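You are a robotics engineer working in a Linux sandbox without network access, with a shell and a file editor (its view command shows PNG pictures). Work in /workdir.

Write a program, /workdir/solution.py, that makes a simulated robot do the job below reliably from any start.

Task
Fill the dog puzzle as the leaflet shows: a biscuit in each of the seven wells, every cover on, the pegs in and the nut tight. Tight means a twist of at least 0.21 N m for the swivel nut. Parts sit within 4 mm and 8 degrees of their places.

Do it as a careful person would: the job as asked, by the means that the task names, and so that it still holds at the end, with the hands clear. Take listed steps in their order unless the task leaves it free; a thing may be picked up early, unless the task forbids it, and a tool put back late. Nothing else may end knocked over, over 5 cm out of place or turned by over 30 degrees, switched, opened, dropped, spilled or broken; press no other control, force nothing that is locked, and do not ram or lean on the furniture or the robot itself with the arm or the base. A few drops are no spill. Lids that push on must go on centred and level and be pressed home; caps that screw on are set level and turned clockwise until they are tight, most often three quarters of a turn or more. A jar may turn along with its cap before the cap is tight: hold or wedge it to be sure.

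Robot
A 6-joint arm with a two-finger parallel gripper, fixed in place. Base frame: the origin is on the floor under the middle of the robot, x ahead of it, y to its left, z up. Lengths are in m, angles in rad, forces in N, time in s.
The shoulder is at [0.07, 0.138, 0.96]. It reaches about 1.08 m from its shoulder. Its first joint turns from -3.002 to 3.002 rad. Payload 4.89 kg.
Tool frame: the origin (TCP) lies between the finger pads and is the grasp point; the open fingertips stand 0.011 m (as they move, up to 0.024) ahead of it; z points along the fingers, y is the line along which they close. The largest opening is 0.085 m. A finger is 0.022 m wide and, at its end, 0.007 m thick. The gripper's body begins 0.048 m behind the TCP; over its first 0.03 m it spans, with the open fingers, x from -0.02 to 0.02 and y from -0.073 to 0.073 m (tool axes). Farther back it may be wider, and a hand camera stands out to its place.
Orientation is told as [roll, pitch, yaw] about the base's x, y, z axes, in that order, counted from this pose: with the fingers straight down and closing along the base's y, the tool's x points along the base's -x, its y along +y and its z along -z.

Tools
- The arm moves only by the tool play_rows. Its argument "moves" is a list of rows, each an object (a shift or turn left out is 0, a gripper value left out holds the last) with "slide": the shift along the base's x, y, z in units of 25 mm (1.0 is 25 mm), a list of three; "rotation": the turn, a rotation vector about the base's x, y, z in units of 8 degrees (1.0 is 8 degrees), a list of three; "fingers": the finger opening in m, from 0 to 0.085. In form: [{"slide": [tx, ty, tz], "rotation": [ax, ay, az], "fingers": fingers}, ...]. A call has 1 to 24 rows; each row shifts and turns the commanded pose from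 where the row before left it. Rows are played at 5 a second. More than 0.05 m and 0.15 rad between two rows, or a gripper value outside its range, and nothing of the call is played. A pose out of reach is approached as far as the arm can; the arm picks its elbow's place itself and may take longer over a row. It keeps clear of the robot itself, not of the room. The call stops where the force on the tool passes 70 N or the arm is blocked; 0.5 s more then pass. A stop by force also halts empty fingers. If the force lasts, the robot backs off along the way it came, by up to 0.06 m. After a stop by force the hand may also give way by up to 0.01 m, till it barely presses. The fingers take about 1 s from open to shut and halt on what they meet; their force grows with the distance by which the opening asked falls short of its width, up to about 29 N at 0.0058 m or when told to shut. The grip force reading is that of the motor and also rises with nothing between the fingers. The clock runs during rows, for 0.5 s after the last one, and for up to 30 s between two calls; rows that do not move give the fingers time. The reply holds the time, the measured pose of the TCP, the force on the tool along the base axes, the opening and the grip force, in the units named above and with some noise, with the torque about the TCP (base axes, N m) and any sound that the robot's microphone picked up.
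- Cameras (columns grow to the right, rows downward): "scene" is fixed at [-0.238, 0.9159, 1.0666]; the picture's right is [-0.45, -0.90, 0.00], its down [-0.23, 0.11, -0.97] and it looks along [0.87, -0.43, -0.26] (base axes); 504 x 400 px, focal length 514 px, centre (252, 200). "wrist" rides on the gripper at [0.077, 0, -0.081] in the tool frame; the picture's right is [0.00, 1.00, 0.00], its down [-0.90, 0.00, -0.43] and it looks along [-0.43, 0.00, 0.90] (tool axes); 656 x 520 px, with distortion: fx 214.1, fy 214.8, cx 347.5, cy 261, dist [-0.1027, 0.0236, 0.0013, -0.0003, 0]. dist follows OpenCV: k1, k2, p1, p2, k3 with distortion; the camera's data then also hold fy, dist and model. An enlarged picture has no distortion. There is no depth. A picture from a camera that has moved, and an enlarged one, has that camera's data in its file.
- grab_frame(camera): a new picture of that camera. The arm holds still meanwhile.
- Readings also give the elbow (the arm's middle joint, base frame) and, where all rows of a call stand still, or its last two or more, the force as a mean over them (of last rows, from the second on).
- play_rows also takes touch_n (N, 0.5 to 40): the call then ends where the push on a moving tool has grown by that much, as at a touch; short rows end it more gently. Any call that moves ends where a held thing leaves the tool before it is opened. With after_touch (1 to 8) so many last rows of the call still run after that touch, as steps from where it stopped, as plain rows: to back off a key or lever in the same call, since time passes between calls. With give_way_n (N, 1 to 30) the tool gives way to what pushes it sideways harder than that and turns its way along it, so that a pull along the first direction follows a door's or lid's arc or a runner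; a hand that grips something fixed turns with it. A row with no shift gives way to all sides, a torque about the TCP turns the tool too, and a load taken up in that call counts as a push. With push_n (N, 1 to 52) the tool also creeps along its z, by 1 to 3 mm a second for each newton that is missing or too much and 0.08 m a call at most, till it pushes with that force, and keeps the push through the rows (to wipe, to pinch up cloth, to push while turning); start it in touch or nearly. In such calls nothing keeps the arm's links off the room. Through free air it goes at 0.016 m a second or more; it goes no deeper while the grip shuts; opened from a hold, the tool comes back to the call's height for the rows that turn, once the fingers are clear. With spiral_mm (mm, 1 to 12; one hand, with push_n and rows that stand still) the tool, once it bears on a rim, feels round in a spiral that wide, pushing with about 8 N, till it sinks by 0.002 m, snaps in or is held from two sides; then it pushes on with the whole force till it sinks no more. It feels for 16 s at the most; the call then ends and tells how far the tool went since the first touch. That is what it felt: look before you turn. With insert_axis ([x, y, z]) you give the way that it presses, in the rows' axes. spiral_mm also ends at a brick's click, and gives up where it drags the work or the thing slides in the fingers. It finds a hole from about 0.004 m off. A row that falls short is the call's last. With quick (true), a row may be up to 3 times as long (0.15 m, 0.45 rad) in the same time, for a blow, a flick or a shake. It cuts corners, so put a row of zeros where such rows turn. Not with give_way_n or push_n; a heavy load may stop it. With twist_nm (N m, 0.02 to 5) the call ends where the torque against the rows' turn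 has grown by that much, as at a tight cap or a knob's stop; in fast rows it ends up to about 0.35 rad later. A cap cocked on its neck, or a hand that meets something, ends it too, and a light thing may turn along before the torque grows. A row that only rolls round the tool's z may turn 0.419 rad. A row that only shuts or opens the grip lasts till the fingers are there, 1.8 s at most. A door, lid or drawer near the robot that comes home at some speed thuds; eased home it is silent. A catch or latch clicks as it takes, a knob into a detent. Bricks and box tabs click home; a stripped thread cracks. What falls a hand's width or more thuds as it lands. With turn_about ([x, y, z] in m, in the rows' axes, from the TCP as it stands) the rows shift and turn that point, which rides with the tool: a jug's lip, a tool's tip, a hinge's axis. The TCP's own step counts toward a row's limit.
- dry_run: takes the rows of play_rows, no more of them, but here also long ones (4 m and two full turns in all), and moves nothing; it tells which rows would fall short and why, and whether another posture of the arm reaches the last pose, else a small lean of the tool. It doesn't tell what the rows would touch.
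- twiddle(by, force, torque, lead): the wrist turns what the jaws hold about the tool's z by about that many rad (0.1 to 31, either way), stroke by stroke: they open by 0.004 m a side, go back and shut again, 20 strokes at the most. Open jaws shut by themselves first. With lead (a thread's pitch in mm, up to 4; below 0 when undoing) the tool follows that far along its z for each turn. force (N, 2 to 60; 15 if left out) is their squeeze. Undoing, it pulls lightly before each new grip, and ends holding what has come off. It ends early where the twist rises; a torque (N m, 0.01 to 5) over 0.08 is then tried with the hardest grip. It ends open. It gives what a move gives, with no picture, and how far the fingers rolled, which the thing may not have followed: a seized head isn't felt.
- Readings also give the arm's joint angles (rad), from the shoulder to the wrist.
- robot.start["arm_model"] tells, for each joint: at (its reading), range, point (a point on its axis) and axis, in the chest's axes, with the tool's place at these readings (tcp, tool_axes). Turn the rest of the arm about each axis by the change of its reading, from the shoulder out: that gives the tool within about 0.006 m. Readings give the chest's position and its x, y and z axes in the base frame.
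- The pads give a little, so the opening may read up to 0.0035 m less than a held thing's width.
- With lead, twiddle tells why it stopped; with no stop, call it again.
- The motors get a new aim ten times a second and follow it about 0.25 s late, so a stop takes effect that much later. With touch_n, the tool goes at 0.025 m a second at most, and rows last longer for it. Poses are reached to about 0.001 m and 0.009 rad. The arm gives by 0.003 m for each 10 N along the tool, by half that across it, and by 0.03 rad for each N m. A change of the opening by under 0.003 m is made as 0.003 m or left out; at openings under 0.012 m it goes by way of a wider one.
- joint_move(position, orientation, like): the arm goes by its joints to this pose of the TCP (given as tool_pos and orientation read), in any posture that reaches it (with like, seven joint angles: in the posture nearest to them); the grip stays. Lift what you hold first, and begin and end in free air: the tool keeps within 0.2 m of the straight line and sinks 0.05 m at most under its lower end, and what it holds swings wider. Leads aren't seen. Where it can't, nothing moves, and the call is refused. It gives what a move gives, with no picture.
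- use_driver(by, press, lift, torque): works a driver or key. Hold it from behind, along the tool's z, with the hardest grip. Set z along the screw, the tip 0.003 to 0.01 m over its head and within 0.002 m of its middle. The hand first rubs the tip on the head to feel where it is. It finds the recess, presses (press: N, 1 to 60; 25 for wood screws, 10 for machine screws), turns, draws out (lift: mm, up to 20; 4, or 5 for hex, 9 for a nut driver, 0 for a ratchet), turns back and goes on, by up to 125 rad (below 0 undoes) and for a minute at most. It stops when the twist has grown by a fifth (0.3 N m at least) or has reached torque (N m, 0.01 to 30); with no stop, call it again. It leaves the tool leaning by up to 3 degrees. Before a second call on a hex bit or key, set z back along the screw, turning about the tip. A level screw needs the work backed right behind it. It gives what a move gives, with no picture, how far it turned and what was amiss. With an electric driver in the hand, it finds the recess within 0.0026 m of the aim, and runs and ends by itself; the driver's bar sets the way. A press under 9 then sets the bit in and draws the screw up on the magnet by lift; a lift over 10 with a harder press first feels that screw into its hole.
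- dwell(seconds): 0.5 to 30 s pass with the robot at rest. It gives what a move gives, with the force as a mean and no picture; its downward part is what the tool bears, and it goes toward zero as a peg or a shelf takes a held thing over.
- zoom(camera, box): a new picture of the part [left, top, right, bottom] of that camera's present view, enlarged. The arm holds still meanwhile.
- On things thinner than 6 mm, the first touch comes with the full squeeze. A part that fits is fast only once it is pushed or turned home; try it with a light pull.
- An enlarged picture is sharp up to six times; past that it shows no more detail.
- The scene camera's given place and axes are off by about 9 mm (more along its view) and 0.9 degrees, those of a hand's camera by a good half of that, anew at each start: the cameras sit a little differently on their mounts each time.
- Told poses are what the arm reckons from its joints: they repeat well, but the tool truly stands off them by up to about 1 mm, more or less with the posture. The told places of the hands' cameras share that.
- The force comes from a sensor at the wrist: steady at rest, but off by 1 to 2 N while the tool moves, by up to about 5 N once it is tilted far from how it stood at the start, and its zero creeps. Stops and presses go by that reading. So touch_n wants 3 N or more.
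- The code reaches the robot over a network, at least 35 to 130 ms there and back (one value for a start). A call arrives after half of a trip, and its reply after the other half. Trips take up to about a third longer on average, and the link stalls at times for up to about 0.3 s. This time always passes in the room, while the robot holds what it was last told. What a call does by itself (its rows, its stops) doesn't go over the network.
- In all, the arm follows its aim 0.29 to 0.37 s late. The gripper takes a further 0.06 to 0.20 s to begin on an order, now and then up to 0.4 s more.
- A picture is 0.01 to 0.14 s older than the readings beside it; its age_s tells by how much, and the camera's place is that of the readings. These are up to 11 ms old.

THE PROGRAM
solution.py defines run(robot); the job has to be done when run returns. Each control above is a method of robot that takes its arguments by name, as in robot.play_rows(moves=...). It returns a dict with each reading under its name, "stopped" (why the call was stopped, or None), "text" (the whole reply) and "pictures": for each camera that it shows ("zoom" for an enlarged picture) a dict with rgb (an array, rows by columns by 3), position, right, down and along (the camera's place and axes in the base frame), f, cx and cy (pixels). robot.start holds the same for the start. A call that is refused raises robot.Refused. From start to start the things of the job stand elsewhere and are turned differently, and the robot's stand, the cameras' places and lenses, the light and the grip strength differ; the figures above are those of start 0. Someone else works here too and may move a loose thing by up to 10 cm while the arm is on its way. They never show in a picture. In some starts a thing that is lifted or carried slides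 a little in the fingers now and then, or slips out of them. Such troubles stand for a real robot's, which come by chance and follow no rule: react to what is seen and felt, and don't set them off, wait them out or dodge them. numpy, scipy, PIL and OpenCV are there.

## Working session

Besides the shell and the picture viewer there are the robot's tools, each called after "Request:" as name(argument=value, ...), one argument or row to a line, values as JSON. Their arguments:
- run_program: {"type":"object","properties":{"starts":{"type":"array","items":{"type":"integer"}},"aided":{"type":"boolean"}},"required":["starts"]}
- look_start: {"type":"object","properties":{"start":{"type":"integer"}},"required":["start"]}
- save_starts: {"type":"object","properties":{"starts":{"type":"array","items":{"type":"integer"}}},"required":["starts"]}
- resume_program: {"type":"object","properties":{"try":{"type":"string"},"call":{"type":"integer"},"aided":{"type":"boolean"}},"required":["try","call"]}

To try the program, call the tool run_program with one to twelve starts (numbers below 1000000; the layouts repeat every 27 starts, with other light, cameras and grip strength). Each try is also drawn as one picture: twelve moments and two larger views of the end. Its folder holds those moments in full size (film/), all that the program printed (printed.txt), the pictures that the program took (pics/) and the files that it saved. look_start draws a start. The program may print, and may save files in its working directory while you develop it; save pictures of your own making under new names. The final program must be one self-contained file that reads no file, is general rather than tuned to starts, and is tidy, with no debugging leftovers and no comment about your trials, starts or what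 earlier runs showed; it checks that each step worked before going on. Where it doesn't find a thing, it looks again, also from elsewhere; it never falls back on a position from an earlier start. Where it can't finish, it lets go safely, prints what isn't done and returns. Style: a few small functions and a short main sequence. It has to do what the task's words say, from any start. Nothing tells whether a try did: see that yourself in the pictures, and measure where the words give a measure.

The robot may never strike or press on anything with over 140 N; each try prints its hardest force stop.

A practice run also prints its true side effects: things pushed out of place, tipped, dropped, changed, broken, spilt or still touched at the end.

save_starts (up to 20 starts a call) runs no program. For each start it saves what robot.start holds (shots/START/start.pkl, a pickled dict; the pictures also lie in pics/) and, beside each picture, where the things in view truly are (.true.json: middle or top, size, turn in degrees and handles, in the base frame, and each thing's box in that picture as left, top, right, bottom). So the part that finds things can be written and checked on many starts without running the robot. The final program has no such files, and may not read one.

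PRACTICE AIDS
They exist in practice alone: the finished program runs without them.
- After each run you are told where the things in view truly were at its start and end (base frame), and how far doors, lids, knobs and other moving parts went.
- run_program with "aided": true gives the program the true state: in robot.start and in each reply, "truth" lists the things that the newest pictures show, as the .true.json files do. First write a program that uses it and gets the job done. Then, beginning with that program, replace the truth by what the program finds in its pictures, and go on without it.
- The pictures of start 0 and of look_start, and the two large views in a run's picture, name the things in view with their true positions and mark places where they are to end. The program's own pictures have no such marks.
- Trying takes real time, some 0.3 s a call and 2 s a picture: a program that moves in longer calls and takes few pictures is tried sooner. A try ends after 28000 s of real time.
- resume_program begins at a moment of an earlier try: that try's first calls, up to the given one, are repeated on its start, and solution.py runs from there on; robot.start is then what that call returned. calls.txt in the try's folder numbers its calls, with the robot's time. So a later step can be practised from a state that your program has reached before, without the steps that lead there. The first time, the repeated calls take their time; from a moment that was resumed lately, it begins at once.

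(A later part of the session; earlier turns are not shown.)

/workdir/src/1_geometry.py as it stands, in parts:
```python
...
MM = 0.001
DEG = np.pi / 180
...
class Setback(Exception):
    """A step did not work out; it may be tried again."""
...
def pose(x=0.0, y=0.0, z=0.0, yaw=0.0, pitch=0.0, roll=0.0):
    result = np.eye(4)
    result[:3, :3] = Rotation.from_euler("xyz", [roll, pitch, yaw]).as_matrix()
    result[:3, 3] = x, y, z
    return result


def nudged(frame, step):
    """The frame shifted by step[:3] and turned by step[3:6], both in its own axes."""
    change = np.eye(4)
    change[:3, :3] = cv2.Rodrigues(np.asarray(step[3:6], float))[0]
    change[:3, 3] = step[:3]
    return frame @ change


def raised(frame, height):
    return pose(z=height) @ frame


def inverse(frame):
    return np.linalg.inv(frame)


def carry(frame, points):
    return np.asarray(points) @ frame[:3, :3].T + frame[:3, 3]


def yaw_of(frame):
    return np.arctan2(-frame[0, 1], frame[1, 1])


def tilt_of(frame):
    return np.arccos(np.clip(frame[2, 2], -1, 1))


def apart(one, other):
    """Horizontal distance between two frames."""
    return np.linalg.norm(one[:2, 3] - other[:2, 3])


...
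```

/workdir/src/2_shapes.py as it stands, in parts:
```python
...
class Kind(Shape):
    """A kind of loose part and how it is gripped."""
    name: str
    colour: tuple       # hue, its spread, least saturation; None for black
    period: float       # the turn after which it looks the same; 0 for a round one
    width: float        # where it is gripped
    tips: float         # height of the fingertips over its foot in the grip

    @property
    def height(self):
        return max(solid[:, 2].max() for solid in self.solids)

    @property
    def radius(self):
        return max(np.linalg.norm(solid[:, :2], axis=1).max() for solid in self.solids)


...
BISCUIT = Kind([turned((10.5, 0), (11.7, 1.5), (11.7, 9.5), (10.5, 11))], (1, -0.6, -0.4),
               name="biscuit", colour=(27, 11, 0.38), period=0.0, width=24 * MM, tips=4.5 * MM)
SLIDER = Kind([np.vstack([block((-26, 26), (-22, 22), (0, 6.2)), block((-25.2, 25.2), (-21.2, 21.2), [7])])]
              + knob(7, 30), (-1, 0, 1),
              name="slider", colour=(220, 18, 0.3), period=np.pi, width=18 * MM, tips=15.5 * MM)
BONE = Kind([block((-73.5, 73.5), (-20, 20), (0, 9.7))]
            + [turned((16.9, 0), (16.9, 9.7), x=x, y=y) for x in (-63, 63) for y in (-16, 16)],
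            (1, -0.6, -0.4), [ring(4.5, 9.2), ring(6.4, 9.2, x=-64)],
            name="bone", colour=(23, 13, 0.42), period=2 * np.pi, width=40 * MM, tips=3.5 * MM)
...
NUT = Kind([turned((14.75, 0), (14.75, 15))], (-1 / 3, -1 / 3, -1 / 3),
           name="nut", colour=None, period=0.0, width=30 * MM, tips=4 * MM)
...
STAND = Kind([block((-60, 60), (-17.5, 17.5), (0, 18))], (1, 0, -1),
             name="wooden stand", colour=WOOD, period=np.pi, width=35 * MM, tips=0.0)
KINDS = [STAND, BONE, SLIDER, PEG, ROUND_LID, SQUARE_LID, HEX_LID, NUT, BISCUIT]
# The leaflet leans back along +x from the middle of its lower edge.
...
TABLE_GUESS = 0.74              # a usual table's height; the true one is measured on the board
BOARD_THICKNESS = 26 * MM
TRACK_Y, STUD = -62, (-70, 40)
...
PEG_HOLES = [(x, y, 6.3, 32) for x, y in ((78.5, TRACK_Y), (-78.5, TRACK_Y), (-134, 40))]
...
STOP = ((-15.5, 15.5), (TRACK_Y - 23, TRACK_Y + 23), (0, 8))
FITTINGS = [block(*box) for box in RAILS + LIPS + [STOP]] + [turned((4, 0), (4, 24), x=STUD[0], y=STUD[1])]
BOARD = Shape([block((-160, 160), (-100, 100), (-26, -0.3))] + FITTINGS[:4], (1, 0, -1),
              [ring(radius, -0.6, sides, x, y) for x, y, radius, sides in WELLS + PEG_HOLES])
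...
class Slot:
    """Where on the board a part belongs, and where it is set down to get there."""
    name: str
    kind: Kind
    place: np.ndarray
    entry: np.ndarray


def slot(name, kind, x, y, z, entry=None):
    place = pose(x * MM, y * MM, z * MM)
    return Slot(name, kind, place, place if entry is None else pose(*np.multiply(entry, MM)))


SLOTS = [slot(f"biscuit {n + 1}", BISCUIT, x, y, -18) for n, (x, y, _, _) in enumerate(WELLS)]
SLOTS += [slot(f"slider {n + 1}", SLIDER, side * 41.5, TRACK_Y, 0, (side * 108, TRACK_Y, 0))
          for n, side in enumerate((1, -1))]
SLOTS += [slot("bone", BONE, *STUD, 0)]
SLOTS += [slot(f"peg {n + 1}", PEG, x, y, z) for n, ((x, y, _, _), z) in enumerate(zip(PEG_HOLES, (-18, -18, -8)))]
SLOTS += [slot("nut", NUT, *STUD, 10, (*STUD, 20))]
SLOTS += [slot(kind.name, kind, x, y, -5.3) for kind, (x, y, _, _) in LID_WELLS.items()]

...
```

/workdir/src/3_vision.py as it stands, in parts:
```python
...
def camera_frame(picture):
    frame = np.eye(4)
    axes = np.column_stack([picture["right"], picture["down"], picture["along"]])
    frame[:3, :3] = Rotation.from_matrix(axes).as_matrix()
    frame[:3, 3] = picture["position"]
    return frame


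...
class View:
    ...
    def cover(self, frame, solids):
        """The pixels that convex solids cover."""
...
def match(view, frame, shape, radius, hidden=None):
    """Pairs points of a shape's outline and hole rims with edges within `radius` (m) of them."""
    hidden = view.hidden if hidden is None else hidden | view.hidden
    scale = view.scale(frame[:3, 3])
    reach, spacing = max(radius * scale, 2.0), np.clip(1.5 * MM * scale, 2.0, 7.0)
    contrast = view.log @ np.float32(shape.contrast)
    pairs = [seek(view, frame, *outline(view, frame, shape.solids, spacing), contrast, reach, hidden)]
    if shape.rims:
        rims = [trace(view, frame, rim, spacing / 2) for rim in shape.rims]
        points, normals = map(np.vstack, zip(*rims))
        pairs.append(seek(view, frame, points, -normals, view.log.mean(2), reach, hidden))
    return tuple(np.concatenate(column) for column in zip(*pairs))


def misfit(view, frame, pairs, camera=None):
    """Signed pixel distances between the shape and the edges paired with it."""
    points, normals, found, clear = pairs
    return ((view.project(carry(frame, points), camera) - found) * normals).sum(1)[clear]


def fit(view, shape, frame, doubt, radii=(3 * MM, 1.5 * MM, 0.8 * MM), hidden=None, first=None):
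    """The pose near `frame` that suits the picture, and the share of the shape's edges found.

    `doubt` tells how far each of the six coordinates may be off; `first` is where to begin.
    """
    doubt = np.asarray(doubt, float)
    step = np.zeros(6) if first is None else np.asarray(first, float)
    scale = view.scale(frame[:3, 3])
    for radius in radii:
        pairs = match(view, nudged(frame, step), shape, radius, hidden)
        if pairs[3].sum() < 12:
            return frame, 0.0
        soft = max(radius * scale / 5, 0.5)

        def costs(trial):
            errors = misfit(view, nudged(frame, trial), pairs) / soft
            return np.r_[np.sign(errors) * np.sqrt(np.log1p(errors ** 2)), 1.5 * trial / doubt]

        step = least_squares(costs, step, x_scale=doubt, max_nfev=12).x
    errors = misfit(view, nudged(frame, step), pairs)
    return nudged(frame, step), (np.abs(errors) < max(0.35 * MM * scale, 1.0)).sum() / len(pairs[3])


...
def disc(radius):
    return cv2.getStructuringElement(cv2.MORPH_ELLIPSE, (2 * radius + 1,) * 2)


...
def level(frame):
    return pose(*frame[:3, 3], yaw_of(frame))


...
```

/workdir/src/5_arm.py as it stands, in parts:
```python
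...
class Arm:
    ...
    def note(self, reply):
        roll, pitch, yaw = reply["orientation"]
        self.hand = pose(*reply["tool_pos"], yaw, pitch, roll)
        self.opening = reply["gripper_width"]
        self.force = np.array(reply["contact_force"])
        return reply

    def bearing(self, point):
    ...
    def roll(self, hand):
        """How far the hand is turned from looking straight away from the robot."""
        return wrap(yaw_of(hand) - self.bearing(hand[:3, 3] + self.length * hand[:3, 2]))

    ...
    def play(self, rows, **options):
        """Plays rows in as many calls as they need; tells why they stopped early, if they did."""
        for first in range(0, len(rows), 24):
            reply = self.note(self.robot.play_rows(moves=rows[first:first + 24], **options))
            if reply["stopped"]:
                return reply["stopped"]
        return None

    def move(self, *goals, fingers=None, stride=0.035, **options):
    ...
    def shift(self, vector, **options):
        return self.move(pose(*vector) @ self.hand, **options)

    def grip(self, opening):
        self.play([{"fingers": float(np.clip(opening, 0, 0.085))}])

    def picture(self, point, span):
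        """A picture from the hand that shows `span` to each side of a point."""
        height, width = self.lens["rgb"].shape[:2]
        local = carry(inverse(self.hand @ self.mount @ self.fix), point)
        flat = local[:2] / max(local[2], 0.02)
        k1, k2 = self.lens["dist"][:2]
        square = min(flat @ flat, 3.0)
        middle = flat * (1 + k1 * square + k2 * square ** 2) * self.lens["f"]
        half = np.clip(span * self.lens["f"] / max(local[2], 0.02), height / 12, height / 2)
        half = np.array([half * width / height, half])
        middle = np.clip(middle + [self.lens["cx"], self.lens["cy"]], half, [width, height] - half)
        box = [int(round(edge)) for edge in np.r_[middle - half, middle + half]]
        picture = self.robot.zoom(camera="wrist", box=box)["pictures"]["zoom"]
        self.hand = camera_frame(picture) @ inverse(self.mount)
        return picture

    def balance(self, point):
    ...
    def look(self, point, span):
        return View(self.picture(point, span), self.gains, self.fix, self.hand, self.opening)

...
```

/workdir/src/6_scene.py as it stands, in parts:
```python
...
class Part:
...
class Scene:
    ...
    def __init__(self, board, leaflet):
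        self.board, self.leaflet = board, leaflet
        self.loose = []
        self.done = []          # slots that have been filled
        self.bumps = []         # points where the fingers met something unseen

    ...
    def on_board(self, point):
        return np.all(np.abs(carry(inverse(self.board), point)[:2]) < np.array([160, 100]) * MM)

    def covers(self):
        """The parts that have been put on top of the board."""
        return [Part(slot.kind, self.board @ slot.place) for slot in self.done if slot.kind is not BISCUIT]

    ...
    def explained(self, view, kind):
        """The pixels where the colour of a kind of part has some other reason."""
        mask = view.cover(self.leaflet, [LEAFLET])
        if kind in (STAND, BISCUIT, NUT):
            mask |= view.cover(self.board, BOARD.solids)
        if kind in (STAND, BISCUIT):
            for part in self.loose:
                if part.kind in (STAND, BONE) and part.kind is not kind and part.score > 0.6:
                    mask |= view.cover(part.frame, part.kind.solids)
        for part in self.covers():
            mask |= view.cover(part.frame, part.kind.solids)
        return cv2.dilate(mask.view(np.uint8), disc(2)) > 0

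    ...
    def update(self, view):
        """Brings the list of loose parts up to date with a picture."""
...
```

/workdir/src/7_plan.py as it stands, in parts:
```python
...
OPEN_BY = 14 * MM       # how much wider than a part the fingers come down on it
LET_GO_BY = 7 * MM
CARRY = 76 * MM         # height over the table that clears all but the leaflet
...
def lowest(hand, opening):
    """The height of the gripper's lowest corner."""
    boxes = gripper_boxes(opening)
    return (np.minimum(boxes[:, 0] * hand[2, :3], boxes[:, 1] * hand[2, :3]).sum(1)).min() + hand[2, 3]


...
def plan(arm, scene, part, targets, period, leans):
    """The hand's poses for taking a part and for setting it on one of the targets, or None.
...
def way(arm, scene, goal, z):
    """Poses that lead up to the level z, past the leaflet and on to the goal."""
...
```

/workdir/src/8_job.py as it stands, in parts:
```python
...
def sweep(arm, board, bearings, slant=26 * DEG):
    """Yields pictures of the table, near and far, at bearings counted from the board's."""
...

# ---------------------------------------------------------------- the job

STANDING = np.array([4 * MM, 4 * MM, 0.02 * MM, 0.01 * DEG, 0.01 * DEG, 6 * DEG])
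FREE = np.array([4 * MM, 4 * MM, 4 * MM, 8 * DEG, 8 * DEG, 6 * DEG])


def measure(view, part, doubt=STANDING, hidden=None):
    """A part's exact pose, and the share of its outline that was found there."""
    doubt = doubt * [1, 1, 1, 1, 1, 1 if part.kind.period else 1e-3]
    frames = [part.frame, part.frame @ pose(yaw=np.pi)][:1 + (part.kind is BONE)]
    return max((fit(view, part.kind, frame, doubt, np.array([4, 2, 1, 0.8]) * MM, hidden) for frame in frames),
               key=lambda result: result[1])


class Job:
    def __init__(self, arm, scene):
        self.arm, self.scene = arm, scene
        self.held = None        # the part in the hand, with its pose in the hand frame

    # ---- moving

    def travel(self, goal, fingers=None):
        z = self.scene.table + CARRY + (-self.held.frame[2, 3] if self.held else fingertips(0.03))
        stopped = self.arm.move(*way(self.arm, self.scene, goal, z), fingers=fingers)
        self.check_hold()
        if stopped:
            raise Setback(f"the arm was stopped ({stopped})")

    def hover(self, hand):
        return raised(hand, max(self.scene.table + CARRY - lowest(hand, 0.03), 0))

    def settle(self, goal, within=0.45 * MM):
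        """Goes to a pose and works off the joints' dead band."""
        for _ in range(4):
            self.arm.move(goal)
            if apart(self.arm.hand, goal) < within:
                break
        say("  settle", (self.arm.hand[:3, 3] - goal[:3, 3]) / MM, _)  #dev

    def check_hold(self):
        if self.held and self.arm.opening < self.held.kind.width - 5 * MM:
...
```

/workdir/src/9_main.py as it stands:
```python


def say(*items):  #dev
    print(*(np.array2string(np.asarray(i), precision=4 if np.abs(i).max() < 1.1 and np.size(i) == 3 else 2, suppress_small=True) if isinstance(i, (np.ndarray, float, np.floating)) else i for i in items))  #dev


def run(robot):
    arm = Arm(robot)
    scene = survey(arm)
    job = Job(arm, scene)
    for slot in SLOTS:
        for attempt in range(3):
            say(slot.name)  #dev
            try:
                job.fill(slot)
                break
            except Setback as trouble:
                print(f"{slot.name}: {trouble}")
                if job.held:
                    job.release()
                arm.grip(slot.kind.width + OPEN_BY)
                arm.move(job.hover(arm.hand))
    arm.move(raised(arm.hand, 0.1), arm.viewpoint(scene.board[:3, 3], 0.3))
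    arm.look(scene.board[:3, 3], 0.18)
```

View /workdir/view/a.png

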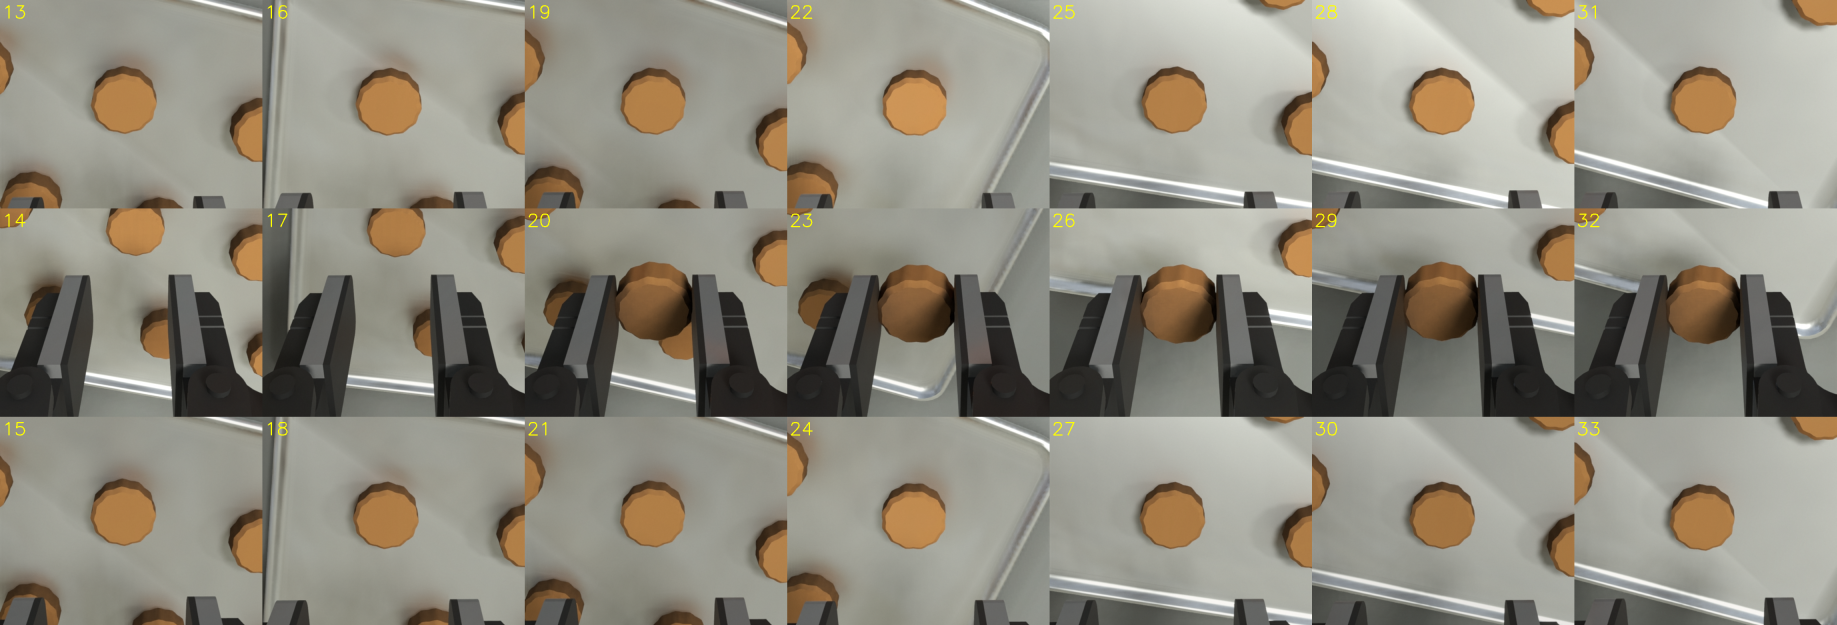

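```bash
cd /workdir; python3 - <<'E'
def sub(f,*pairs):
    s=open(f).read()
    for a,b in pairs:
        assert a in s,(f,a)
        s=s.replace(a,b)
    open(f,'w').write(s)
sub('src/2_shapes.py',("BOARD_THICKNESS = 26","BOARD_THICKNESS = 27"),("(4, 24)","(4, 23)"),("(-26, -0.3)","(-27, -0.3)"),
 ("KINDS = [STAND, BONE,","KINDS = [BONE, STAND,"),
 ("    tips: float         # height of the fingertips over its foot in the grip\n","    tips: float         # height of the fingertips over its foot in the grip\n    shut: float = 0.0   # the opening asked for in the grip\n"),
 ("width=24 * MM, tips=4.5 * MM","width=23.4 * MM, tips=4.5 * MM,\n               shut=20.6 * MM"),
 ("    entry: np.ndarray\n","    entry: np.ndarray\n    rim: float          # height over the board at which its foot could first catch\n"),
 ("def slot(name, kind, x, y, z, entry=None):","def slot(name, kind, x, y, z, entry=None, rim=0):"),
 ("pose(*np.multiply(entry, MM)))","pose(*np.multiply(entry, MM)), rim * MM)"),
 ("(side * 108, TRACK_Y, 0))","(side * 108, TRACK_Y, 0), rim=8)"),
 ('slot("bone", BONE, *STUD, 0)','slot("bone", BONE, *STUD, 0, rim=23)'),
 ('''PEG, x, y, z) for n, ((x, y, _, _), z) in enumerate(zip(PEG_HOLES, (-18, -18, -8)))]''','''PEG, x, y, top - 18, rim=top)
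          for n, ((x, y, _, _), top) in enumerate(zip(PEG_HOLES, (0, 0, 10)))]'''),
 ("10, (*STUD, 20))","10, (*STUD, 14), rim=23)"),("x, y, -5.3)","x, y, -6)"))
sub('src/3_vision.py',('''    step = np.zeros(6) if first is None else np.asarray(first, float)
    scale = view.scale(frame[:3, 3])
''','''    scale = view.scale(frame[:3, 3])
    doubt, step = np.r_[doubt, 0.03 * MM + 0.1 / scale], np.zeros(7)
'''),("    doubt = np.asarray(doubt, float)\n",""),(", hidden=None, first=None)",", hidden=None)"),
("; `first` is where to begin.",". Blur makes outlines\n    look a little wider or narrower all round; that is fitted too."),
("errors = misfit(view, nudged(frame, trial), pairs) / soft","errors = (misfit(view, nudged(frame, trial), pairs) + trial[6] * scale) / soft"),
("    errors = misfit(view, nudged(frame, step), pairs)\n","    errors = misfit(view, nudged(frame, step), pairs) + step[6] * scale\n    fit.bias = step[6]  #dev\n"))
sub('src/6_scene.py',("        self.bumps = []  ","        self.strays = set()     # kinds of part that may lie loose on the board\n        self.bumps = []  "),
("if kind in (STAND, BISCUIT, NUT):","if kind not in self.strays:"))
sub('src/5_arm.py',('''        self.force = np.array(reply["contact_force"])
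''','''        self.force = np.array(reply["contact_force"])
        self.squeeze = reply["grip_force"]
'''),('''        self.play([{"fingers": float(np.clip(opening, 0, 0.085))}])
''','''        self.play([{"fingers": float(np.clip(opening, 0, 0.085))}])

    def press(self, force, **options):
        """Pushes straight down."""
        return self.play([{}] * 6, push_n=force, insert_axis=[0, 0, -1], **options)
'''),("        self.hand = camera_frame(picture) @ inverse(self.mount)\n","        self.hand = camera_frame(picture) @ inverse(self.mount)\n        self.count = getattr(self, 'count', -1) + 1  #dev\n"))
s=open('src/8_job.py').read()
a=s.index("# ---------------------------------------------------------------- the job")
s=s[:a]+'''# ---------------------------------------------------------------- the job

STANDING = np.array([4 * MM, 4 * MM, 0.02 * MM, 0.01 * DEG, 0.01 * DEG, 6 * DEG])
FREE = np.array([4 * MM, 4 * MM, 2 * MM, 8 * DEG, 8 * DEG, 6 * DEG])


def measure(view, part, doubt=STANDING, hidden=None):
    """A part's exact pose, and the share of its outline that was found there."""
    doubt = doubt * [1, 1, 1, 1, 1, 1 if part.kind.period else 1e-3]
    return fit(view, part.kind, part.frame, doubt, np.array([4, 2, 1, 0.8]) * MM, hidden)


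def screen(view, parts):
    """The pixels that parts hide."""
    mask = np.zeros_like(view.hidden)
    for part in parts:
        mask |= view.cover(part.frame, part.kind.solids)
    return cv2.dilate(mask.view(np.uint8), disc(2)) > 0


class Job:
    def __init__(self, arm, scene):
        self.arm, self.scene = arm, scene
        self.held = None        # the part in the hand, with its pose in the hand frame

    # ---- moving

    def hover(self, hand):
        """The pose above `hand` at which the gripper and its load clear everything."""
        foot = lowest(hand, 0.03)
        if self.held:
            foot = min(foot, carry(hand @ self.held.frame, np.vstack(self.held.kind.solids))[:, 2].min())
        return raised(hand, self.scene.table + CARRY - foot)

    def travel(self, goal, fingers=None):
        z = max(self.hover(hand)[2, 3] for hand in (self.arm.hand, goal))
        stopped = self.arm.move(*way(self.arm, self.scene, goal, z), fingers=fingers)
        self.check_hold(stopped)
        if stopped:
            raise Setback(f"the arm was stopped ({stopped})")

    def settle(self, goal, within=0.4 * MM):
        """Goes to a pose and works off the joints' dead band."""
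        for _ in range(5):
            self.check_hold(self.arm.move(goal))
            if apart(self.arm.hand, goal) < within:
                break

    def descend(self, z, force=4):
        """Goes straight down to the level z, or until the hand feels something."""
        stopped = self.arm.move(raised(self.arm.hand, z - self.arm.hand[2, 3]), touch_n=force, stride=0.004)
        self.check_hold(stopped)
        return stopped

    def holding(self, kind):
        if kind.shut:
            return self.arm.squeeze > 1.5 and abs(self.arm.opening - kind.width) < 3 * MM
        return abs(self.arm.opening - kind.width) < 3.5 * MM

    def check_hold(self, stopped):
        if self.held and stopped:
            if "force on the tool changed" not in stopped: say("  STOP", stopped)  #dev
            self.arm.play([{}])
        if self.held and not self.holding(self.held.kind):
            self.lose()

    def lose(self):
        kind, self.held = self.held.kind, None
        say("  LOST", self.arm.hand[:3, 3], self.arm.opening / MM, self.arm.squeeze)  #dev
        self.scene.strays.add(kind)
        self.scene.loose.append(Part(kind, pose(*self.arm.hand[:2, 3], self.scene.table), 0.9))
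        raise Setback(f"the {kind.name} slipped out of the fingers")

    # ---- taking

    def choose(self, kind):
        """The likeliest part of a kind; looks round for one if none is known."""
        def known():
            return [part for part in self.scene.loose if part.kind is kind]

        if not known():
            for view in sweep(self.arm, self.scene.board, (0, -32, 32, -55, 55, -16, 16)):
                self.scene.update(view)
                if any(part.score > 0.75 for part in known()):
                    break
        if not known():
            raise Setback(f"no {kind.name} was found")
        return max(known(), key=lambda part: min(part.score, 0.8) - 0.1 * apart(part.frame, self.scene.board))

    def inspect(self, part):
        """Looks for a part from where the hand is, and measures it."""
        arm, scene, kind = self.arm, self.scene, part.kind
        for span in (kind.radius + 0.07, 0.2):
            view = arm.look(part.middle, span)
            scene.update(view)
            near = [other for other in scene.loose if other.kind is kind and apart(other.frame, part.frame) < span]
            if near:
                break
        else:
            raise Setback(f"the {kind.name} is not where it was")
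        part = min(near, key=lambda other: apart(other.frame, part.frame) - 0.1 * other.score)
        if kind is BISCUIT and not scene.on_board(part.middle):
            part.frame[2, 3] = scene.table + 3.5 * MM
        turns = (0, np.pi) if kind is BONE else (0,)
        part.frame, share = max((measure(view, Part(kind, part.frame @ pose(yaw=turn))) for turn in turns),
                                key=lambda result: result[1])
        say("  seen", part.frame[:3, 3], yaw_of(part.frame) / DEG, part.score, share); dump("seen", arm, part)  #dev
        if share < 0.5:
            scene.loose.remove(part)
            raise Setback(f"what looked like a {kind.name} does not have its shape")
        return part

    def moves_for(self, part, slot):
        """The hand's poses for taking a part and putting it down, and whether that is in its slot."""
        leans = np.array([0] if part.kind is NUT else [0, -4, 4, -8, 8, -12, 12, -17, -22]) * DEG
        moves = plan(self.arm, self.scene, part, [self.scene.board @ slot.entry], part.kind.period, leans)
        if moves:
            return *moves, True
        moves = plan(self.arm, self.scene, part, [self.scene.board @ pose(38 * MM, 8 * MM)], 0,
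                     np.array([0, -5, 5, -10, 10, -15, 15, -20, -25, -30]) * DEG)
        if moves:
            return *moves, False
        raise Setback(f"the {part.kind.name} cannot be gripped where it lies")

    def take(self, slot):
        """Picks up a part for a slot; tells where on the board it is to go, and whether that is the slot."""
        arm, kind = self.arm, slot.kind
        part = self.choose(kind)
        take, put, direct = self.moves_for(part, slot)
        for _ in range(4):
            self.travel(self.hover(take), kind.width + OPEN_BY)
            part = self.inspect(part)
            take, put, direct = self.moves_for(part, slot)
            if apart(take, arm.hand) < 15 * MM and abs(arm.roll(take) - arm.roll(arm.hand)) < 35 * DEG:
                break
        else:
            raise Setback(f"the {kind.name} keeps moving")
        self.settle(self.hover(take), 0.8 * MM)
        if self.descend(take[2, 3], 5) and arm.hand[2, 3] > take[2, 3] + 2.5 * MM:
            raise Setback(f"the fingers met something beside the {kind.name}")
        arm.grip(kind.shut)
        say("  grip", arm.opening / MM, arm.squeeze, (arm.hand[:3, 3] - take[:3, 3]) / MM, "roll", arm.roll(take) / DEG, arm.roll(put) / DEG, "lean", tilt_of(take) / DEG, direct)  #dev
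        if not self.holding(kind):
            raise Setback(f"the fingers did not close on the {kind.name}")
        self.scene.loose.remove(part)
        self.held = Part(kind, inverse(arm.hand) @ part.frame)
        self.held.frame[1, 3] = 0
        return inverse(self.scene.board) @ put @ inverse(take) @ part.frame, direct

    # ---- putting

    def hand_for(self, aim):
        return self.scene.board @ aim @ inverse(self.held.frame)

    def gap(self, aim):
        """How far the held part is above `aim`."""
        return self.arm.hand[2, 3] - self.hand_for(aim)[2, 3]

    def sight_part(self):
        """Measures how the part sits in the hand."""
        arm, kind = self.arm, self.held.kind
        view = arm.look(carry(arm.hand, self.held.middle), kind.radius + 0.022)
        part = Part(kind, arm.hand @ self.held.frame)
        frame, share = measure(view, part)
        slid, better = measure(view, part, FREE)
        say("  held", *((np.r_[(inverse(arm.hand) @ f - self.held.frame)[:3, 3] / MM, Rotation.from_matrix((inverse(arm.hand) @ f @ inverse(self.held.frame))[:3, :3]).as_rotvec() / DEG, s]) for f, s in ((frame, share), (slid, better)))); dump("held", arm, part)  #dev
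        if better > share + 0.15:
            frame, share = slid, better
        self.held.frame = inverse(arm.hand) @ frame

    def sight_board(self, point):
        """Measures the board from where the hand is."""
        arm, scene = self.arm, self.scene
        view = arm.look(point, 0.15)
        hidden = screen(view, scene.covers() + ([Part(self.held.kind, arm.hand @ self.held.frame)] if self.held else []))
        doubt = [3 * MM, 3 * MM, 0.05 * MM, 0.01 * DEG, 0.01 * DEG, DEG]
        board, share = fit(view, BOARD, scene.board, doubt, np.array([6, 3, 1.5, 0.8]) * MM, hidden)
        say("  board", (inverse(scene.board) @ board)[:2, 3] / MM, yaw_of(inverse(scene.board) @ board) / DEG, share)  #dev
        if share > 0.45:
            scene.board = level(board)

    def seat(self, aim, rim):
        """Lowers the held part to `aim` by sight and then by feel; `rim` is where it could catch."""
        arm, kind = self.arm, self.held.kind
        depth = max(rim - aim[2, 3], 0)
        for _ in range(3):
            self.travel(self.hover(self.hand_for(aim)))
            self.sight_part()
            self.sight_board((self.scene.board @ aim)[:3, 3])
            self.settle(raised(self.hand_for(aim), depth + 4 * MM))
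            if kind is BISCUIT:
                self.descend(self.hand_for(aim)[2, 3])
                return
            self.descend(self.hand_for(aim)[2, 3] - 3 * MM)
            say("  down", (arm.hand - self.hand_for(aim))[:3, 3] / MM, arm.force)  #dev
            self.check_hold(arm.press(6))
            say("  press", (arm.hand - self.hand_for(aim))[:3, 3] / MM, arm.force)  #dev
            if self.gap(aim) > max(depth * 0.6, 2.5 * MM):
                self.check_hold(arm.press(9, spiral_mm=3))
                say("  SPIRAL", (arm.hand - self.hand_for(aim))[:3, 3] / MM, arm.force)  #dev
            if self.gap(aim) < (6 if kind is NUT else 2.5) * MM:
                return
        raise Setback(f"the {kind.name} does not go in")

    def slide(self, slot):
        """Pushes the held slider along its track until it meets the stop."""
        arm = self.arm
        for force in (5, 7, 9):
            home = (self.scene.board @ slot.place)[:3, 3]
            inward = home - (self.scene.board @ slot.entry)[:3, 3]
            inward /= np.linalg.norm(inward)
            rest = (home - (arm.hand @ self.held.frame)[:3, 3]) @ inward
            if rest < 0.8 * MM:
                return
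            self.check_hold(arm.shift(inward * (rest + 1 * MM), touch_n=force, stride=0.005))
            say("  slid", carry(inverse(self.scene.board @ slot.place), (arm.hand @ self.held.frame)[:3, 3]) / MM, arm.force)  #dev

    def screw(self):
        """Turns the nut down until it takes the twist."""
        for _ in range(6):
            reply = self.arm.note(self.arm.robot.twiddle(by=31, force=20, torque=0.3, lead=1.25))
            say("  twiddle", reply["fingers rolled"], reply["strokes"], reply["stopped"], (self.arm.hand @ self.held.frame)[2, 3] / MM - self.scene.board[2, 3] / MM)  #dev
            if reply["stopped"] and abs(reply["fingers rolled"]) < 0.5:
                return
        raise Setback("the nut does not get tight")

    def release(self):
        kind, self.held = self.held.kind, None
        self.arm.grip(kind.width + LET_GO_BY)
        self.arm.move(self.hover(self.arm.hand))

    def fill(self, slot):
        arm, scene, kind = self.arm, self.scene, slot.kind
        aim, direct = self.take(slot)
        self.seat(aim, slot.rim if direct else 0)
        if not direct:
            self.release()
            scene.strays.add(kind)
            scene.loose.append(Part(kind, scene.board @ aim))
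            return self.fill(slot)
        if kind is SLIDER:
            self.slide(slot)
        elif kind is NUT:
            self.screw()
        elif kind not in (BISCUIT, BONE):
            arm.press(14)
            say("  home", (arm.hand - self.hand_for(aim))[:3, 3] / MM, arm.force)  #dev
        self.release()
        scene.done.append(slot)
        arm.look((scene.board @ slot.place)[:3, 3], kind.radius + 0.025)
        dump("placed", arm, Part(kind, scene.board @ slot.place), board=scene.board, slot=slot.name)  #dev
'''
open('src/8_job.py','w').write(s)
sub('src/9_main.py',("\n\ndef run(robot):",'''

def dump(tag, arm, part, log=[], **more):  #dev
    import pickle  #dev
    log.append(dict(tag=tag, index=arm.count, gains=arm.gains, fix=arm.fix, hand=arm.hand, opening=arm.opening, kind=part.kind.name, frame=part.frame.copy(), **more))  #dev
    pickle.dump(log, open("log.pkl", "wb"))  #dev


def run(robot):'''),("    arm.look(scene.board[:3, 3], 0.18)\n","    arm.look(scene.board[:3, 3], 0.18)\n    print('.\\n' * 700)  #dev\n"))
E
./build.sh
```

```text
(no output)
```

Request:
run_program(
  starts=[7,0,2],
)

```text
start 7: the program ran to its end; ended at 2340 s after 1489 calls; force stops 0; side effects: none; picture: runs/012_start7/film.png
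truly, at the start (base frame, m): dog puzzle board middle [0.472, 0.532, 0.765], turned -45.0 degrees; dog biscuit middle [0.133, 0.802, 0.749], turned -16.0 degrees; dog biscuit middle [0.177, 0.77, 0.749], turned 4.0 degrees; dog biscuit middle [0.22, 0.738, 0.749], turned 24.0 degrees; dog biscuit middle [0.264, 0.706, 0.749], turned 44.0 degrees; dog biscuit middle [0.186, 0.829, 0.749], turned 64.0 degrees; dog biscuit middle [0.23, 0.797, 0.749], turned 84.0 degrees; dog biscuit middle [0.273, 0.765, 0.749], turned 104.0 degrees; puzzle slider middle [0.387, 0.393, 0.755], turned -14.0 degrees; puzzle slider middle [0.681, 0.277, 0.755], turned -42.0 degrees; swivel bone middle [0.066, 0.698, 0.745], turned 139.0 degrees; locking peg middle [0.612, 0.602, 0.762], turned 91.0 degrees; locking peg middle [0.528, 0.247, 0.762], turned -82.0 degrees; locking peg middle [0.916, 0.36, 0.762], turned 33.0 degrees; round lid middle [0.633, 0.185, 0.757], turned -156.0 degrees; square lid middle [0.608, 0.33, 0.757], turned -140.0 degrees
truly, at the end (base frame, m): dog puzzle board middle [0.472, 0.532, 0.765], turned -45.0 degrees; dog biscuit middle [0.133, 0.802, 0.749], turned -16.0 degrees; dog biscuit middle [0.177, 0.77, 0.749], turned 4.0 degrees; dog biscuit middle [0.22, 0.738, 0.749], turned 24.0 degrees; dog biscuit middle [0.49, 0.526, 0.771], turned 57.0 degrees; dog biscuit middle [0.186, 0.829, 0.749], turned 64.0 degrees; dog biscuit middle [0.23, 0.797, 0.749], turned 84.0 degrees; dog biscuit middle [0.273, 0.765, 0.749], turned 104.0 degrees; puzzle slider middle [0.457, 0.459, 0.782], turned -45.0 degrees; puzzle slider middle [0.399, 0.517, 0.782], turned -45.0 degrees; swivel bone middle [0.451, 0.61, 0.772], turned -45.0 degrees; locking peg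 middle [0.483, 0.433, 0.771], turned 31.0 degrees; locking peg middle [0.372, 0.543, 0.771], turned 7.0 degrees; locking peg middle [0.405, 0.655, 0.781], turned 41.0 degrees; round lid middle [0.552, 0.542, 0.778], turned 84.0 degrees; square lid middle [0.539, 0.473, 0.778], turned -135.0 degrees
997  0.1455 -0.0528] [-4.7 -2.1 13.2]
hexagonal lid
  seen [0.7286 0.1967 0.7393] 40.28 0.98 0.94
  grip 17.7 42.9 [-0.1117  0.5812 -0.7145] roll 4.96 -7.48 lean 0. False
  held [ 0.35 -0.81 -0.    0.    0.   -0.19  0.97] [ 0.47 -0.86 -0.46 -0.28  0.52 -0.19  0.97]
  board [0.11 0.23] 0.04 0.99
  down [0.5  1.27 5.75] [-0.4  0.7  4.2]
  press [0.7  1.47 5.75] [-0.8 -0.4  6.6]
  SPIRAL [-1.7   3.47  5.85] [-1.4 -0.1  8.4]
  held [ 1.14 -0.07  0.    0.    0.   -1.7   0.66] [-0.15  0.22  1.57  0.2   1.7  -1.92  0.97]
  board [-0.23 -0.11] -0. 1.
  down [1.05 0.79 7.51] [-1.3  1.   4.4]
  press [1.05 0.99 7.51] [-1.2  0.6  4.4]
  SPIRAL [-1.05  2.89  7.31] [-1.5 -0.4  7.6]
  held [-0.03 -0.09  0.    0.   -0.    0.02  0.98] [-0.12  0.02  0.03  0.43  0.25  0.16  0.97]
  board [0.16 0.23] -0.01 0.99
  down [ 0.2  -0.25  7.74] [-0.6  0.7  1.4]
  press [ 0.3  -0.25  7.54] [-1.5 -0.4  6.8]
  SPIRAL [-1.6  -2.35  7.34] [ 0.8 -0.1  8.5]
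hexagonal lid: the hexagonal lid does not go in
hexagonal lid
hexagonal lid: no hexagonal lid was found
hexagonal lid
hexagonal lid: no hexagonal lid was found
.
.
.
.
.
.
.
.
.
.
.
.
.
.
.
.
.
.
.
.
.
.
.
.
.
.
.
.
.
.
.
.
.
.
.
.
.
.
.
.
.
.
.
.
.
.
.
.
.
.
.
.
.
.
.
.
.
.
.
.
.
.
.
.
.
.
.
.
.
.
.
.
.
.
.
.
.
.
.
.
.
.
.
.
.
.
.
.
.
.
.
.
.
.
.
.
.
.
.
.
.
.
.
.
.
.
.
.
.
.
.
.
.
.
.
.
.
.
.
.
.
.
.
.
.
.
.
.
.
.
.
.
.
.
.
.
.
.
.
.
.
.
.
.
.
.
.
.
.
.
.
.
.
.
.
.
.
.
.
.
.
.
.
.
.
.
.
.
.
.
.
.
.
.
.
.
.
.
.
.
.
.
.
.
.
.
.
.
.
.
.
.
.
.
.
.
.
.
.
.
.
.
.
.
.
.
.
.
.
.
.
.
.
.
.
.
.
.
.
.
.
.
.
.
.
.
.
.
.
.
.
.
.
.
.
.
.
.
.
.
.
.
.
.
.
.
.
.
.
.
.
.
.
.
.
.
.
.
.
.
.
.
.
.
.
.
.
.
.
.
.
.
.
.
.
.
.
.
.
.
.
.
.
.
.
.
.
.
.
.
.
.
.
.
.
.
.
.
.
.
.
.
.
.
.
.
.
.
.
.
.
.
.
.
.
.
.
.
.
.
.
.
.
.
.
.
.
.
.
.
.
.
.
.
.
.
.
.
.
.
.
.
.
.
.
.
.
.
.
.
.
.
.
.
.
.
.
.
.
.
.
.
.
.
.
.
.
.
.
.
.
.
.
.
.
.
.
.
.
.
.
.
.
.
.
.
.
.
.
.
.
.
.
.
.
.
.
.
.
.
.
.
.
.
.
.
.
.
.
.
.
.
.
.
.
.
.
.
.
.
.
.
.
.
.
.
.
.
.
.
.
.
.
.
.
.
.
.
.
.
.
.
.
.
.
.
.
.
.
.
.
.
.
.
.
.
.
.
.
.
.
.
.
.
.
.
.
.
.
.
.
.
.
.
.
.
.
.
.
.
.
.
.
.
.
.
.
.
.
.
.
.
.
.
.
.
.
.
.
.
.
.
.
.
.
.
.
.
.
.
.
.
.
.
.
.
.
.
.
.
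.
.
.
.
.
.
.
.
.
.
.
.
.
.
.
.
.
.
.
.
.
.
.
.
.
.
.
.
.
.
.
.
.
.
.
.
.
.
.
.
.
.
.
.
.
.
.
.
.
.
.
.
.
.
.
.
.
.
.
.
.
.
.
.
.
.
.
.
.
.
.
.
.
.
.
.
.
.
.
.
.
.
.
.
.
.
.
.
.
.
.
.
.
.
.
.
.
.
.
.
.
.
.
.
.
.
.
.
.
.
.
.
.
.
.
.
.
.
.
.
.
.
.
.
.
.
.
.
.
.
.
.
.
.
.
.
.
.
.
.
.
.
.
.
.
.
.
.
.
.
.
.
.
.
.
.
.
.
.
.
.
.
.
.
.
.
.
.
.
.
.
.
.
.
.
.
.
.
.
.

start 0: the program ran to its end; ended at 3064 s after 1687 calls; force stops 0; side effects: none; picture: runs/012_start0/film.png
truly, at the start (base frame, m): dog puzzle board middle [0.581, 0.588, 0.765], turned 48.0 degrees; dog biscuit middle [0.291, 0.841, 0.749], turned -27.0 degrees; dog biscuit middle [0.329, 0.801, 0.749], turned -7.0 degrees; dog biscuit middle [0.366, 0.762, 0.749], turned 13.0 degrees; dog biscuit middle [0.403, 0.723, 0.749], turned 33.0 degrees; dog biscuit middle [0.348, 0.857, 0.749], turned 53.0 degrees; dog biscuit middle [0.386, 0.818, 0.749], turned 73.0 degrees; dog biscuit middle [0.423, 0.779, 0.749], turned 93.0 degrees; puzzle slider middle [0.745, 0.469, 0.755], turned -137.0 degrees; puzzle slider middle [0.99, 0.156, 0.755], turned -25.0 degrees; swivel bone middle [0.305, 0.629, 0.745], turned 109.0 degrees; locking peg middle [0.803, 0.524, 0.762], turned 96.0 degrees; locking peg middle [0.652, 0.453, 0.762], turned 55.0 degrees; locking peg middle [0.744, 0.355, 0.762], turned 10.0 degrees; round lid middle [0.81, 0.312, 0.757], turned -124.0 degrees; square lid middle [0.786, 0.234, 0.757], turned 62.0 degrees
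truly, at the end (base frame, m): dog puzzle board middle [0.581, 0.588, 0.765], turned 48.0 degrees; dog biscuit middle [0.291, 0.841, 0.749], turned -27.0 degrees; dog biscuit middle [0.329, 0.801, 0.749], turned -7.0 degrees; dog biscuit middle [0.366, 0.762, 0.749], turned 13.0 degrees; dog biscuit middle [0.613, 0.619, 0.772], turned -138.0 degrees; dog biscuit middle [0.348, 0.857, 0.749], turned 53.0 degrees; dog biscuit middle [0.386, 0.818, 0.749], turned 73.0 degrees; dog biscuit middle [0.423, 0.779, 0.749], turned 93.0 degrees; puzzle slider middle [0.654, 0.577, 0.782], turned -133.0 degrees; puzzle slider middle [0.592, 0.509, 0.782], turned 47.0 degrees; swivel bone middle [0.305, 0.629, 0.745], turned 109.0 degrees; locking peg middle [0.692, 0.354, 0.749], turned -135.0 degrees; locking peg middle [0.68, 0.605, 0.771], turned 58.0 degrees; locking peg middle [0.581, 0.489, 0.785], turned 42.0 degrees; round lid middle [0.567, 0.669, 0.778], turned -116.0 degrees; square lid middle [0.637, 0.658, 0.778], turned 138.0 degrees
.4  -3.04  1.01] [-1.3 -0.4 13. ]
hexagonal lid
  seen [0.5785 0.3374 0.7387] -3.51 0.97 0.97
  grip 17.5 28.6 [ 0.361  -0.3498 -0.6607] roll 5.93 -7.19 lean 0. False
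  held [ 0.04 -0.58 -0.   -0.    0.   -0.8   0.97] [ 0.46 -0.67 -0.45 -0.52 -0.46 -1.07  1.  ]
  board [-0.42  0.07] 0.05 0.86
  down [ 0.13 -0.96  7.05] [1.9 1.2 4. ]
  press [-0.07 -1.36  6.95] [0.9 0.4 5.8]
  SPIRAL [-2.37 -3.16  6.85] [ 2.8 -0.4  7.2]
  held [ 1.57 -0.34 -0.   -0.    0.   -0.67  0.87] [ 1.52 -0.64  1.43 -1.96 -2.64 -1.57  1.  ]
  board [ 0.01 -0.09] -0.02 0.85
  down [0.14 1.1  6.92] [ 1.1 -0.5  2.5]
  press [0.34 1.3  6.82] [ 0.5 -0.5  6.1]
  SPIRAL [-2.26  3.3   6.72] [ 0.9 -1.   7.4]
  held [-0.12  0.    0.   -0.    0.    0.01  0.86] [-0.36 -0.21  1.59 -1.74 -2.14 -0.75  0.97]
  board [-0.06 -0.08] 0.01 0.86
  down [-1.47 -0.88  6.92] [1.4 0.5 2.2]
  press [-1.37 -0.68  6.72] [ 0.7 -0.3  5.9]
  SPIRAL [-2.87 -2.48  7.02] [ 2.1 -1.6  7.3]
hexagonal lid: the hexagonal lid does not go in
hexagonal lid
hexagonal lid: no hexagonal lid was found
hexagonal lid
hexagonal lid: no hexagonal lid was found
.
.
.
.
.
.
.
.
.
.
.
.
.
.
.
.
.
.
.
.
.
.
.
.
.
.
.
.
.
.
.
.
.
.
.
.
.
.
.
.
.
.
.
.
.
.
.
.
.
.
.
.
.
.
.
.
.
.
.
.
.
.
.
.
.
.
.
.
.
.
.
.
.
.
.
.
.
.
.
.
.
.
.
.
.
.
.
.
.
.
.
.
.
.
.
.
.
.
.
.
.
.
.
.
.
.
.
.
.
.
.
.
.
.
.
.
.
.
.
.
.
.
.
.
.
.
.
.
.
.
.
.
.
.
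.
.
.
.
.
.
.
.
.
.
.
.
.
.
.
.
.
.
.
.
.
.
.
.
.
.
.
.
.
.
.
.
.
.
.
.
.
.
.
.
.
.
.
.
.
.
.
.
.
.
.
.
.
.
.
.
.
.
.
.
.
.
.
.
.
.
.
.
.
.
.
.
.
.
.
.
.
.
.
.
.
.
.
.
.
.
.
.
.
.
.
.
.
.
.
.
.
.
.
.
.
.
.
.
.
.
.
.
.
.
.
.
.
.
.
.
.
.
.
.
.
.
.
.
.
.
.
.
.
.
.
.
.
.
.
.
.
.
.
.
.
.
.
.
.
.
.
.
.
.
.
.
.
.
.
.
.
.
.
.
.
.
.
.
.
.
.
.
.
.
.
.
.
.
.
.
.
.
.
.
.
.
.
.
.
.
.
.
.
.
.
.
.
.
.
.
.
.
.
.
.
.
.
.
.
.
.
.
.
.
.
.
.
.
.
.
.
.
.
.
.
.
.
.
.
.
.
.
.
.
.
.
.
.
.
.
.
.
.
.
.
.
.
.
.
.
.
.
.
.
.
.
.
.
.
.
.
.
.
.
.
.
.
.
.
.
.
.
.
.
.
.
.
.
.
.
.
.
.
.
.
.
.
.
.
.
.
.
.
.
.
.
.
.
.
.
.
.
.
.
.
.
.
.
.
.
.
.
.
.
.
.
.
.
.
.
.
.
.
.
.
.
.
.
.
.
.
.
.
.
.
.
.
.
.
.
.
.
.
.
.
.
.
.
.
.
.
.
.
.
.
.
.
.
.
.
.
.
.
.
.
.
.
.
.
.
.
.
.
.
.
.
.
.
.
.
.
.
.
.
.
.
.
.
.
.
.
.
.
.
.
.
.
.
.
.
.
.
.
.
.
.
.
.
.
.
.
.
.
.
.
.
.
.
.
.
.
.
.
.
.
.
.
.
.
.
.
.
.
.
.
.
.
.
.
.
.
.
.
.
.
.
.
.
.
.
.
.
.
.
.
.
.
.
.
.
.
.
.
.
.
.
.
.
.
.
.
.
.
.
.
.
.
.
.
.
.
.
.
.
.
.
.
.
.
.
.
.
.
.
.
.
.
.
.
.
.
.
.
.
.
.
.
.
.
.
.
.
.
.
.
.
.
.
.
.
.
.
.
.
.
.
.
.
.
.
.
.
.
.
.
.
.
.
.
.
.
.
.
.
.
.
.
.
.
.
.
.
.
.
.
.
.
.
.
.
.
.
.
.
.
.
.
.
.
.

start 2: the program did not end by itself; ended at 19161 s after 13065 calls; force stops 0; side effects: none; picture: runs/012_start2/film.png
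truly, at the start (base frame, m): dog puzzle board middle [0.564, 0.449, 0.765], turned -131.0 degrees; dog biscuit middle [0.322, 0.726, 0.749], turned -15.0 degrees; dog biscuit middle [0.365, 0.694, 0.749], turned 5.0 degrees; dog biscuit middle [0.409, 0.663, 0.749], turned 25.0 degrees; dog biscuit middle [0.453, 0.632, 0.749], turned 45.0 degrees; dog biscuit middle [0.374, 0.753, 0.749], turned 65.0 degrees; dog biscuit middle [0.418, 0.722, 0.749], turned 85.0 degrees; dog biscuit middle [0.462, 0.69, 0.749], turned 105.0 degrees; puzzle slider middle [0.896, 0.055, 0.755], turned -86.0 degrees; puzzle slider middle [0.579, 0.213, 0.755], turned 113.0 degrees; swivel bone middle [0.308, 0.52, 0.745], turned 55.0 degrees; locking peg middle [0.622, 0.294, 0.762], turned 61.0 degrees; locking peg middle [0.79, 0.412, 0.762], turned 144.0 degrees; locking peg middle [0.702, 0.214, 0.762], turned 33.0 degrees; round lid middle [0.844, 0.373, 0.757], turned -111.0 degrees; square lid middle [0.965, 0.337, 0.757], turned -170.0 degrees
truly, at the end (base frame, m): dog puzzle board middle [0.564, 0.449, 0.765], turned -131.0 degrees; dog biscuit middle [0.322, 0.726, 0.749], turned -15.0 degrees; dog biscuit middle [0.365, 0.694, 0.749], turned 5.0 degrees; dog biscuit middle [0.409, 0.663, 0.749], turned 25.0 degrees; dog biscuit middle [0.544, 0.414, 0.772], turned 86.0 degrees; dog biscuit middle [0.374, 0.753, 0.749], turned 65.0 degrees; dog biscuit middle [0.418, 0.722, 0.749], turned 85.0 degrees; dog biscuit middle [0.462, 0.69, 0.749], turned 105.0 degrees; puzzle slider middle [0.896, 0.055, 0.755], turned -86.0 degrees; puzzle slider middle [0.579, 0.213, 0.755], turned 113.0 degrees; swivel bone middle [0.308, 0.52, 0.745], turned 55.0 degrees; locking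 peg middle [0.622, 0.294, 0.762], turned 61.0 degrees; locking peg middle [0.79, 0.412, 0.762], turned 144.0 degrees; locking peg middle [0.702, 0.214, 0.762], turned 33.0 degrees; round lid middle [0.844, 0.373, 0.757], turned -111.0 degrees; square lid middle [0.965, 0.337, 0.757], turned -170.0 degrees
4 -0.8  -1.85 -2.14 -0.01  1.  ]
  board [ 0.01 -0.19] 0.02 0.89
  seen [0.5453 0.4148 0.7662] -0. 0.97 0.92
  grip 23.2 5.6 [0.3183 0.5479 0.5198] roll -43.41 -24.35 lean 0. False
  held [ 0.28  0.27 -0.   -0.    0.    0.    0.98] [ 0.9   0.19 -0.67 -1.52 -1.49  0.    1.  ]
  board [-0.1   0.23] -0.01 0.91
  seen [0.5457 0.4142 0.7662] -0. 0.97 1.
  grip 22.8 5.2 [0.0314 0.3069 0.7544] roll -43.35 -24.35 lean 0. False
  held [ 0.21  0.27  0.    0.   -0.   -0.    1.  ] [ 0.48  0.29 -0.3   0.09 -0.66 -0.    1.  ]
  board [-0.16  0.05] 0.01 0.9
  seen [0.5458 0.4144 0.7662] -0. 0.96 0.98
  grip 23.2 5.2 [-0.0186 -0.088   0.4426] roll -43.36 -39.34 lean 0. False
  held [ 0.13  0.26 -0.    0.   -0.   -0.    0.96] [ 0.48  0.44 -0.34  2.27 -1.17  0.01  1.  ]
  board [0.2  0.02] -0. 0.91
  seen [0.5459 0.4151 0.7662] -0. 0.97 0.96
  grip 22.8 5.1 [-0.1187 -0.1615  0.2347] roll -43.41 -24.34 lean 0. False
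  held [ 0.2   0.23 -0.   -0.   -0.   -0.    1.  ] [ 0.24  0.17  0.02 -0.55 -0.62  0.    1.  ]
  board [-0.25 -0.1 ] 0. 0.9
  seen [0.5454 0.414  0.7662] -0. 0.96 0.94
  grip 23.2 6.7 [-0.0288  0.3767 -0.1925] roll -43.35 -24.35 lean 0. False
  held [ 0.13  0.32  0.    0.    0.   -0.    0.96] [ 1.07  0.34 -1.06 -0.01 -2.11 -0.01  1.  ]
  board [ 0.21 -0.05] -0. 0.9
  seen [0.5457 0.4143 0.7662] -0. 0.97 0.98
  grip 23.2 6. [ 0.3731 -0.0642 -0.2892] roll -43.35 -39.35 lean 0. False
  held [-0.03  0.2   0.   -0.    0.    0.    0.96] [ 0.65  0.07 -0.77 -2.02 -1.61  0.    1.  ]
  board [0.05 0.07] 0.03 0.89
  seen [0.5456 0.4145 0.7663] -0. 0.97 0.98
  grip 23.2 5.1 [-0.2151 -0.1614  0.5607] roll -43.37 -39.31 lean 0. False
  held [-0.1   0.21 -0.   -0.    0.    0.    0.94] [ 0.63  0.05 -0.87 -2.3  -1.25 -0.01  1.  ]
  board [-0.06 -0.04] -0.01 0.91
  seen [0.5461 0.4147 0.7663] -0. 0.97 0.96
  grip 23.2 6. [-0.1559 -0.0786 -0.783 ] roll -43.37 -24.33 lean 0. False
  held [-0.02  0.26 -0.   -0.    0.    0.    0.98] [ 0.9   0.27 -1.03 -0.6  -1.78 -0.    1.  ]
  board [-0.15 -0.11] -0.02 0.9
  seen [0.546  0.4146 0.7663] 0. 0.96 1.
  grip 22.8 4.8 [-0.3622 -0.2724  0.2358] roll -43.37 -24.36 lean 0. False
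  held [ 0.02  0.14 -0.   -0.    0.   -0.    1.  ] [ 0.19  0.13 -0.25 -0.23  0.1  -0.    1.  ]
  board [-0.07  0.24] -0.02 0.9
  seen [0.5458 0.415  0.7663] -0. 0.97 0.94
  grip 23.2 5.6 [-0.269   0.1866  0.123 ] roll -43.41 -39.36 lean 0. False
  held [ 0.12  0.28 -0.   -0.    0.    0.    0.96] [ 0.71  0.31 -0.64  0.29 -1.38  0.    1.  ]
  board [0.43 0.03] 0.02 0.9
```

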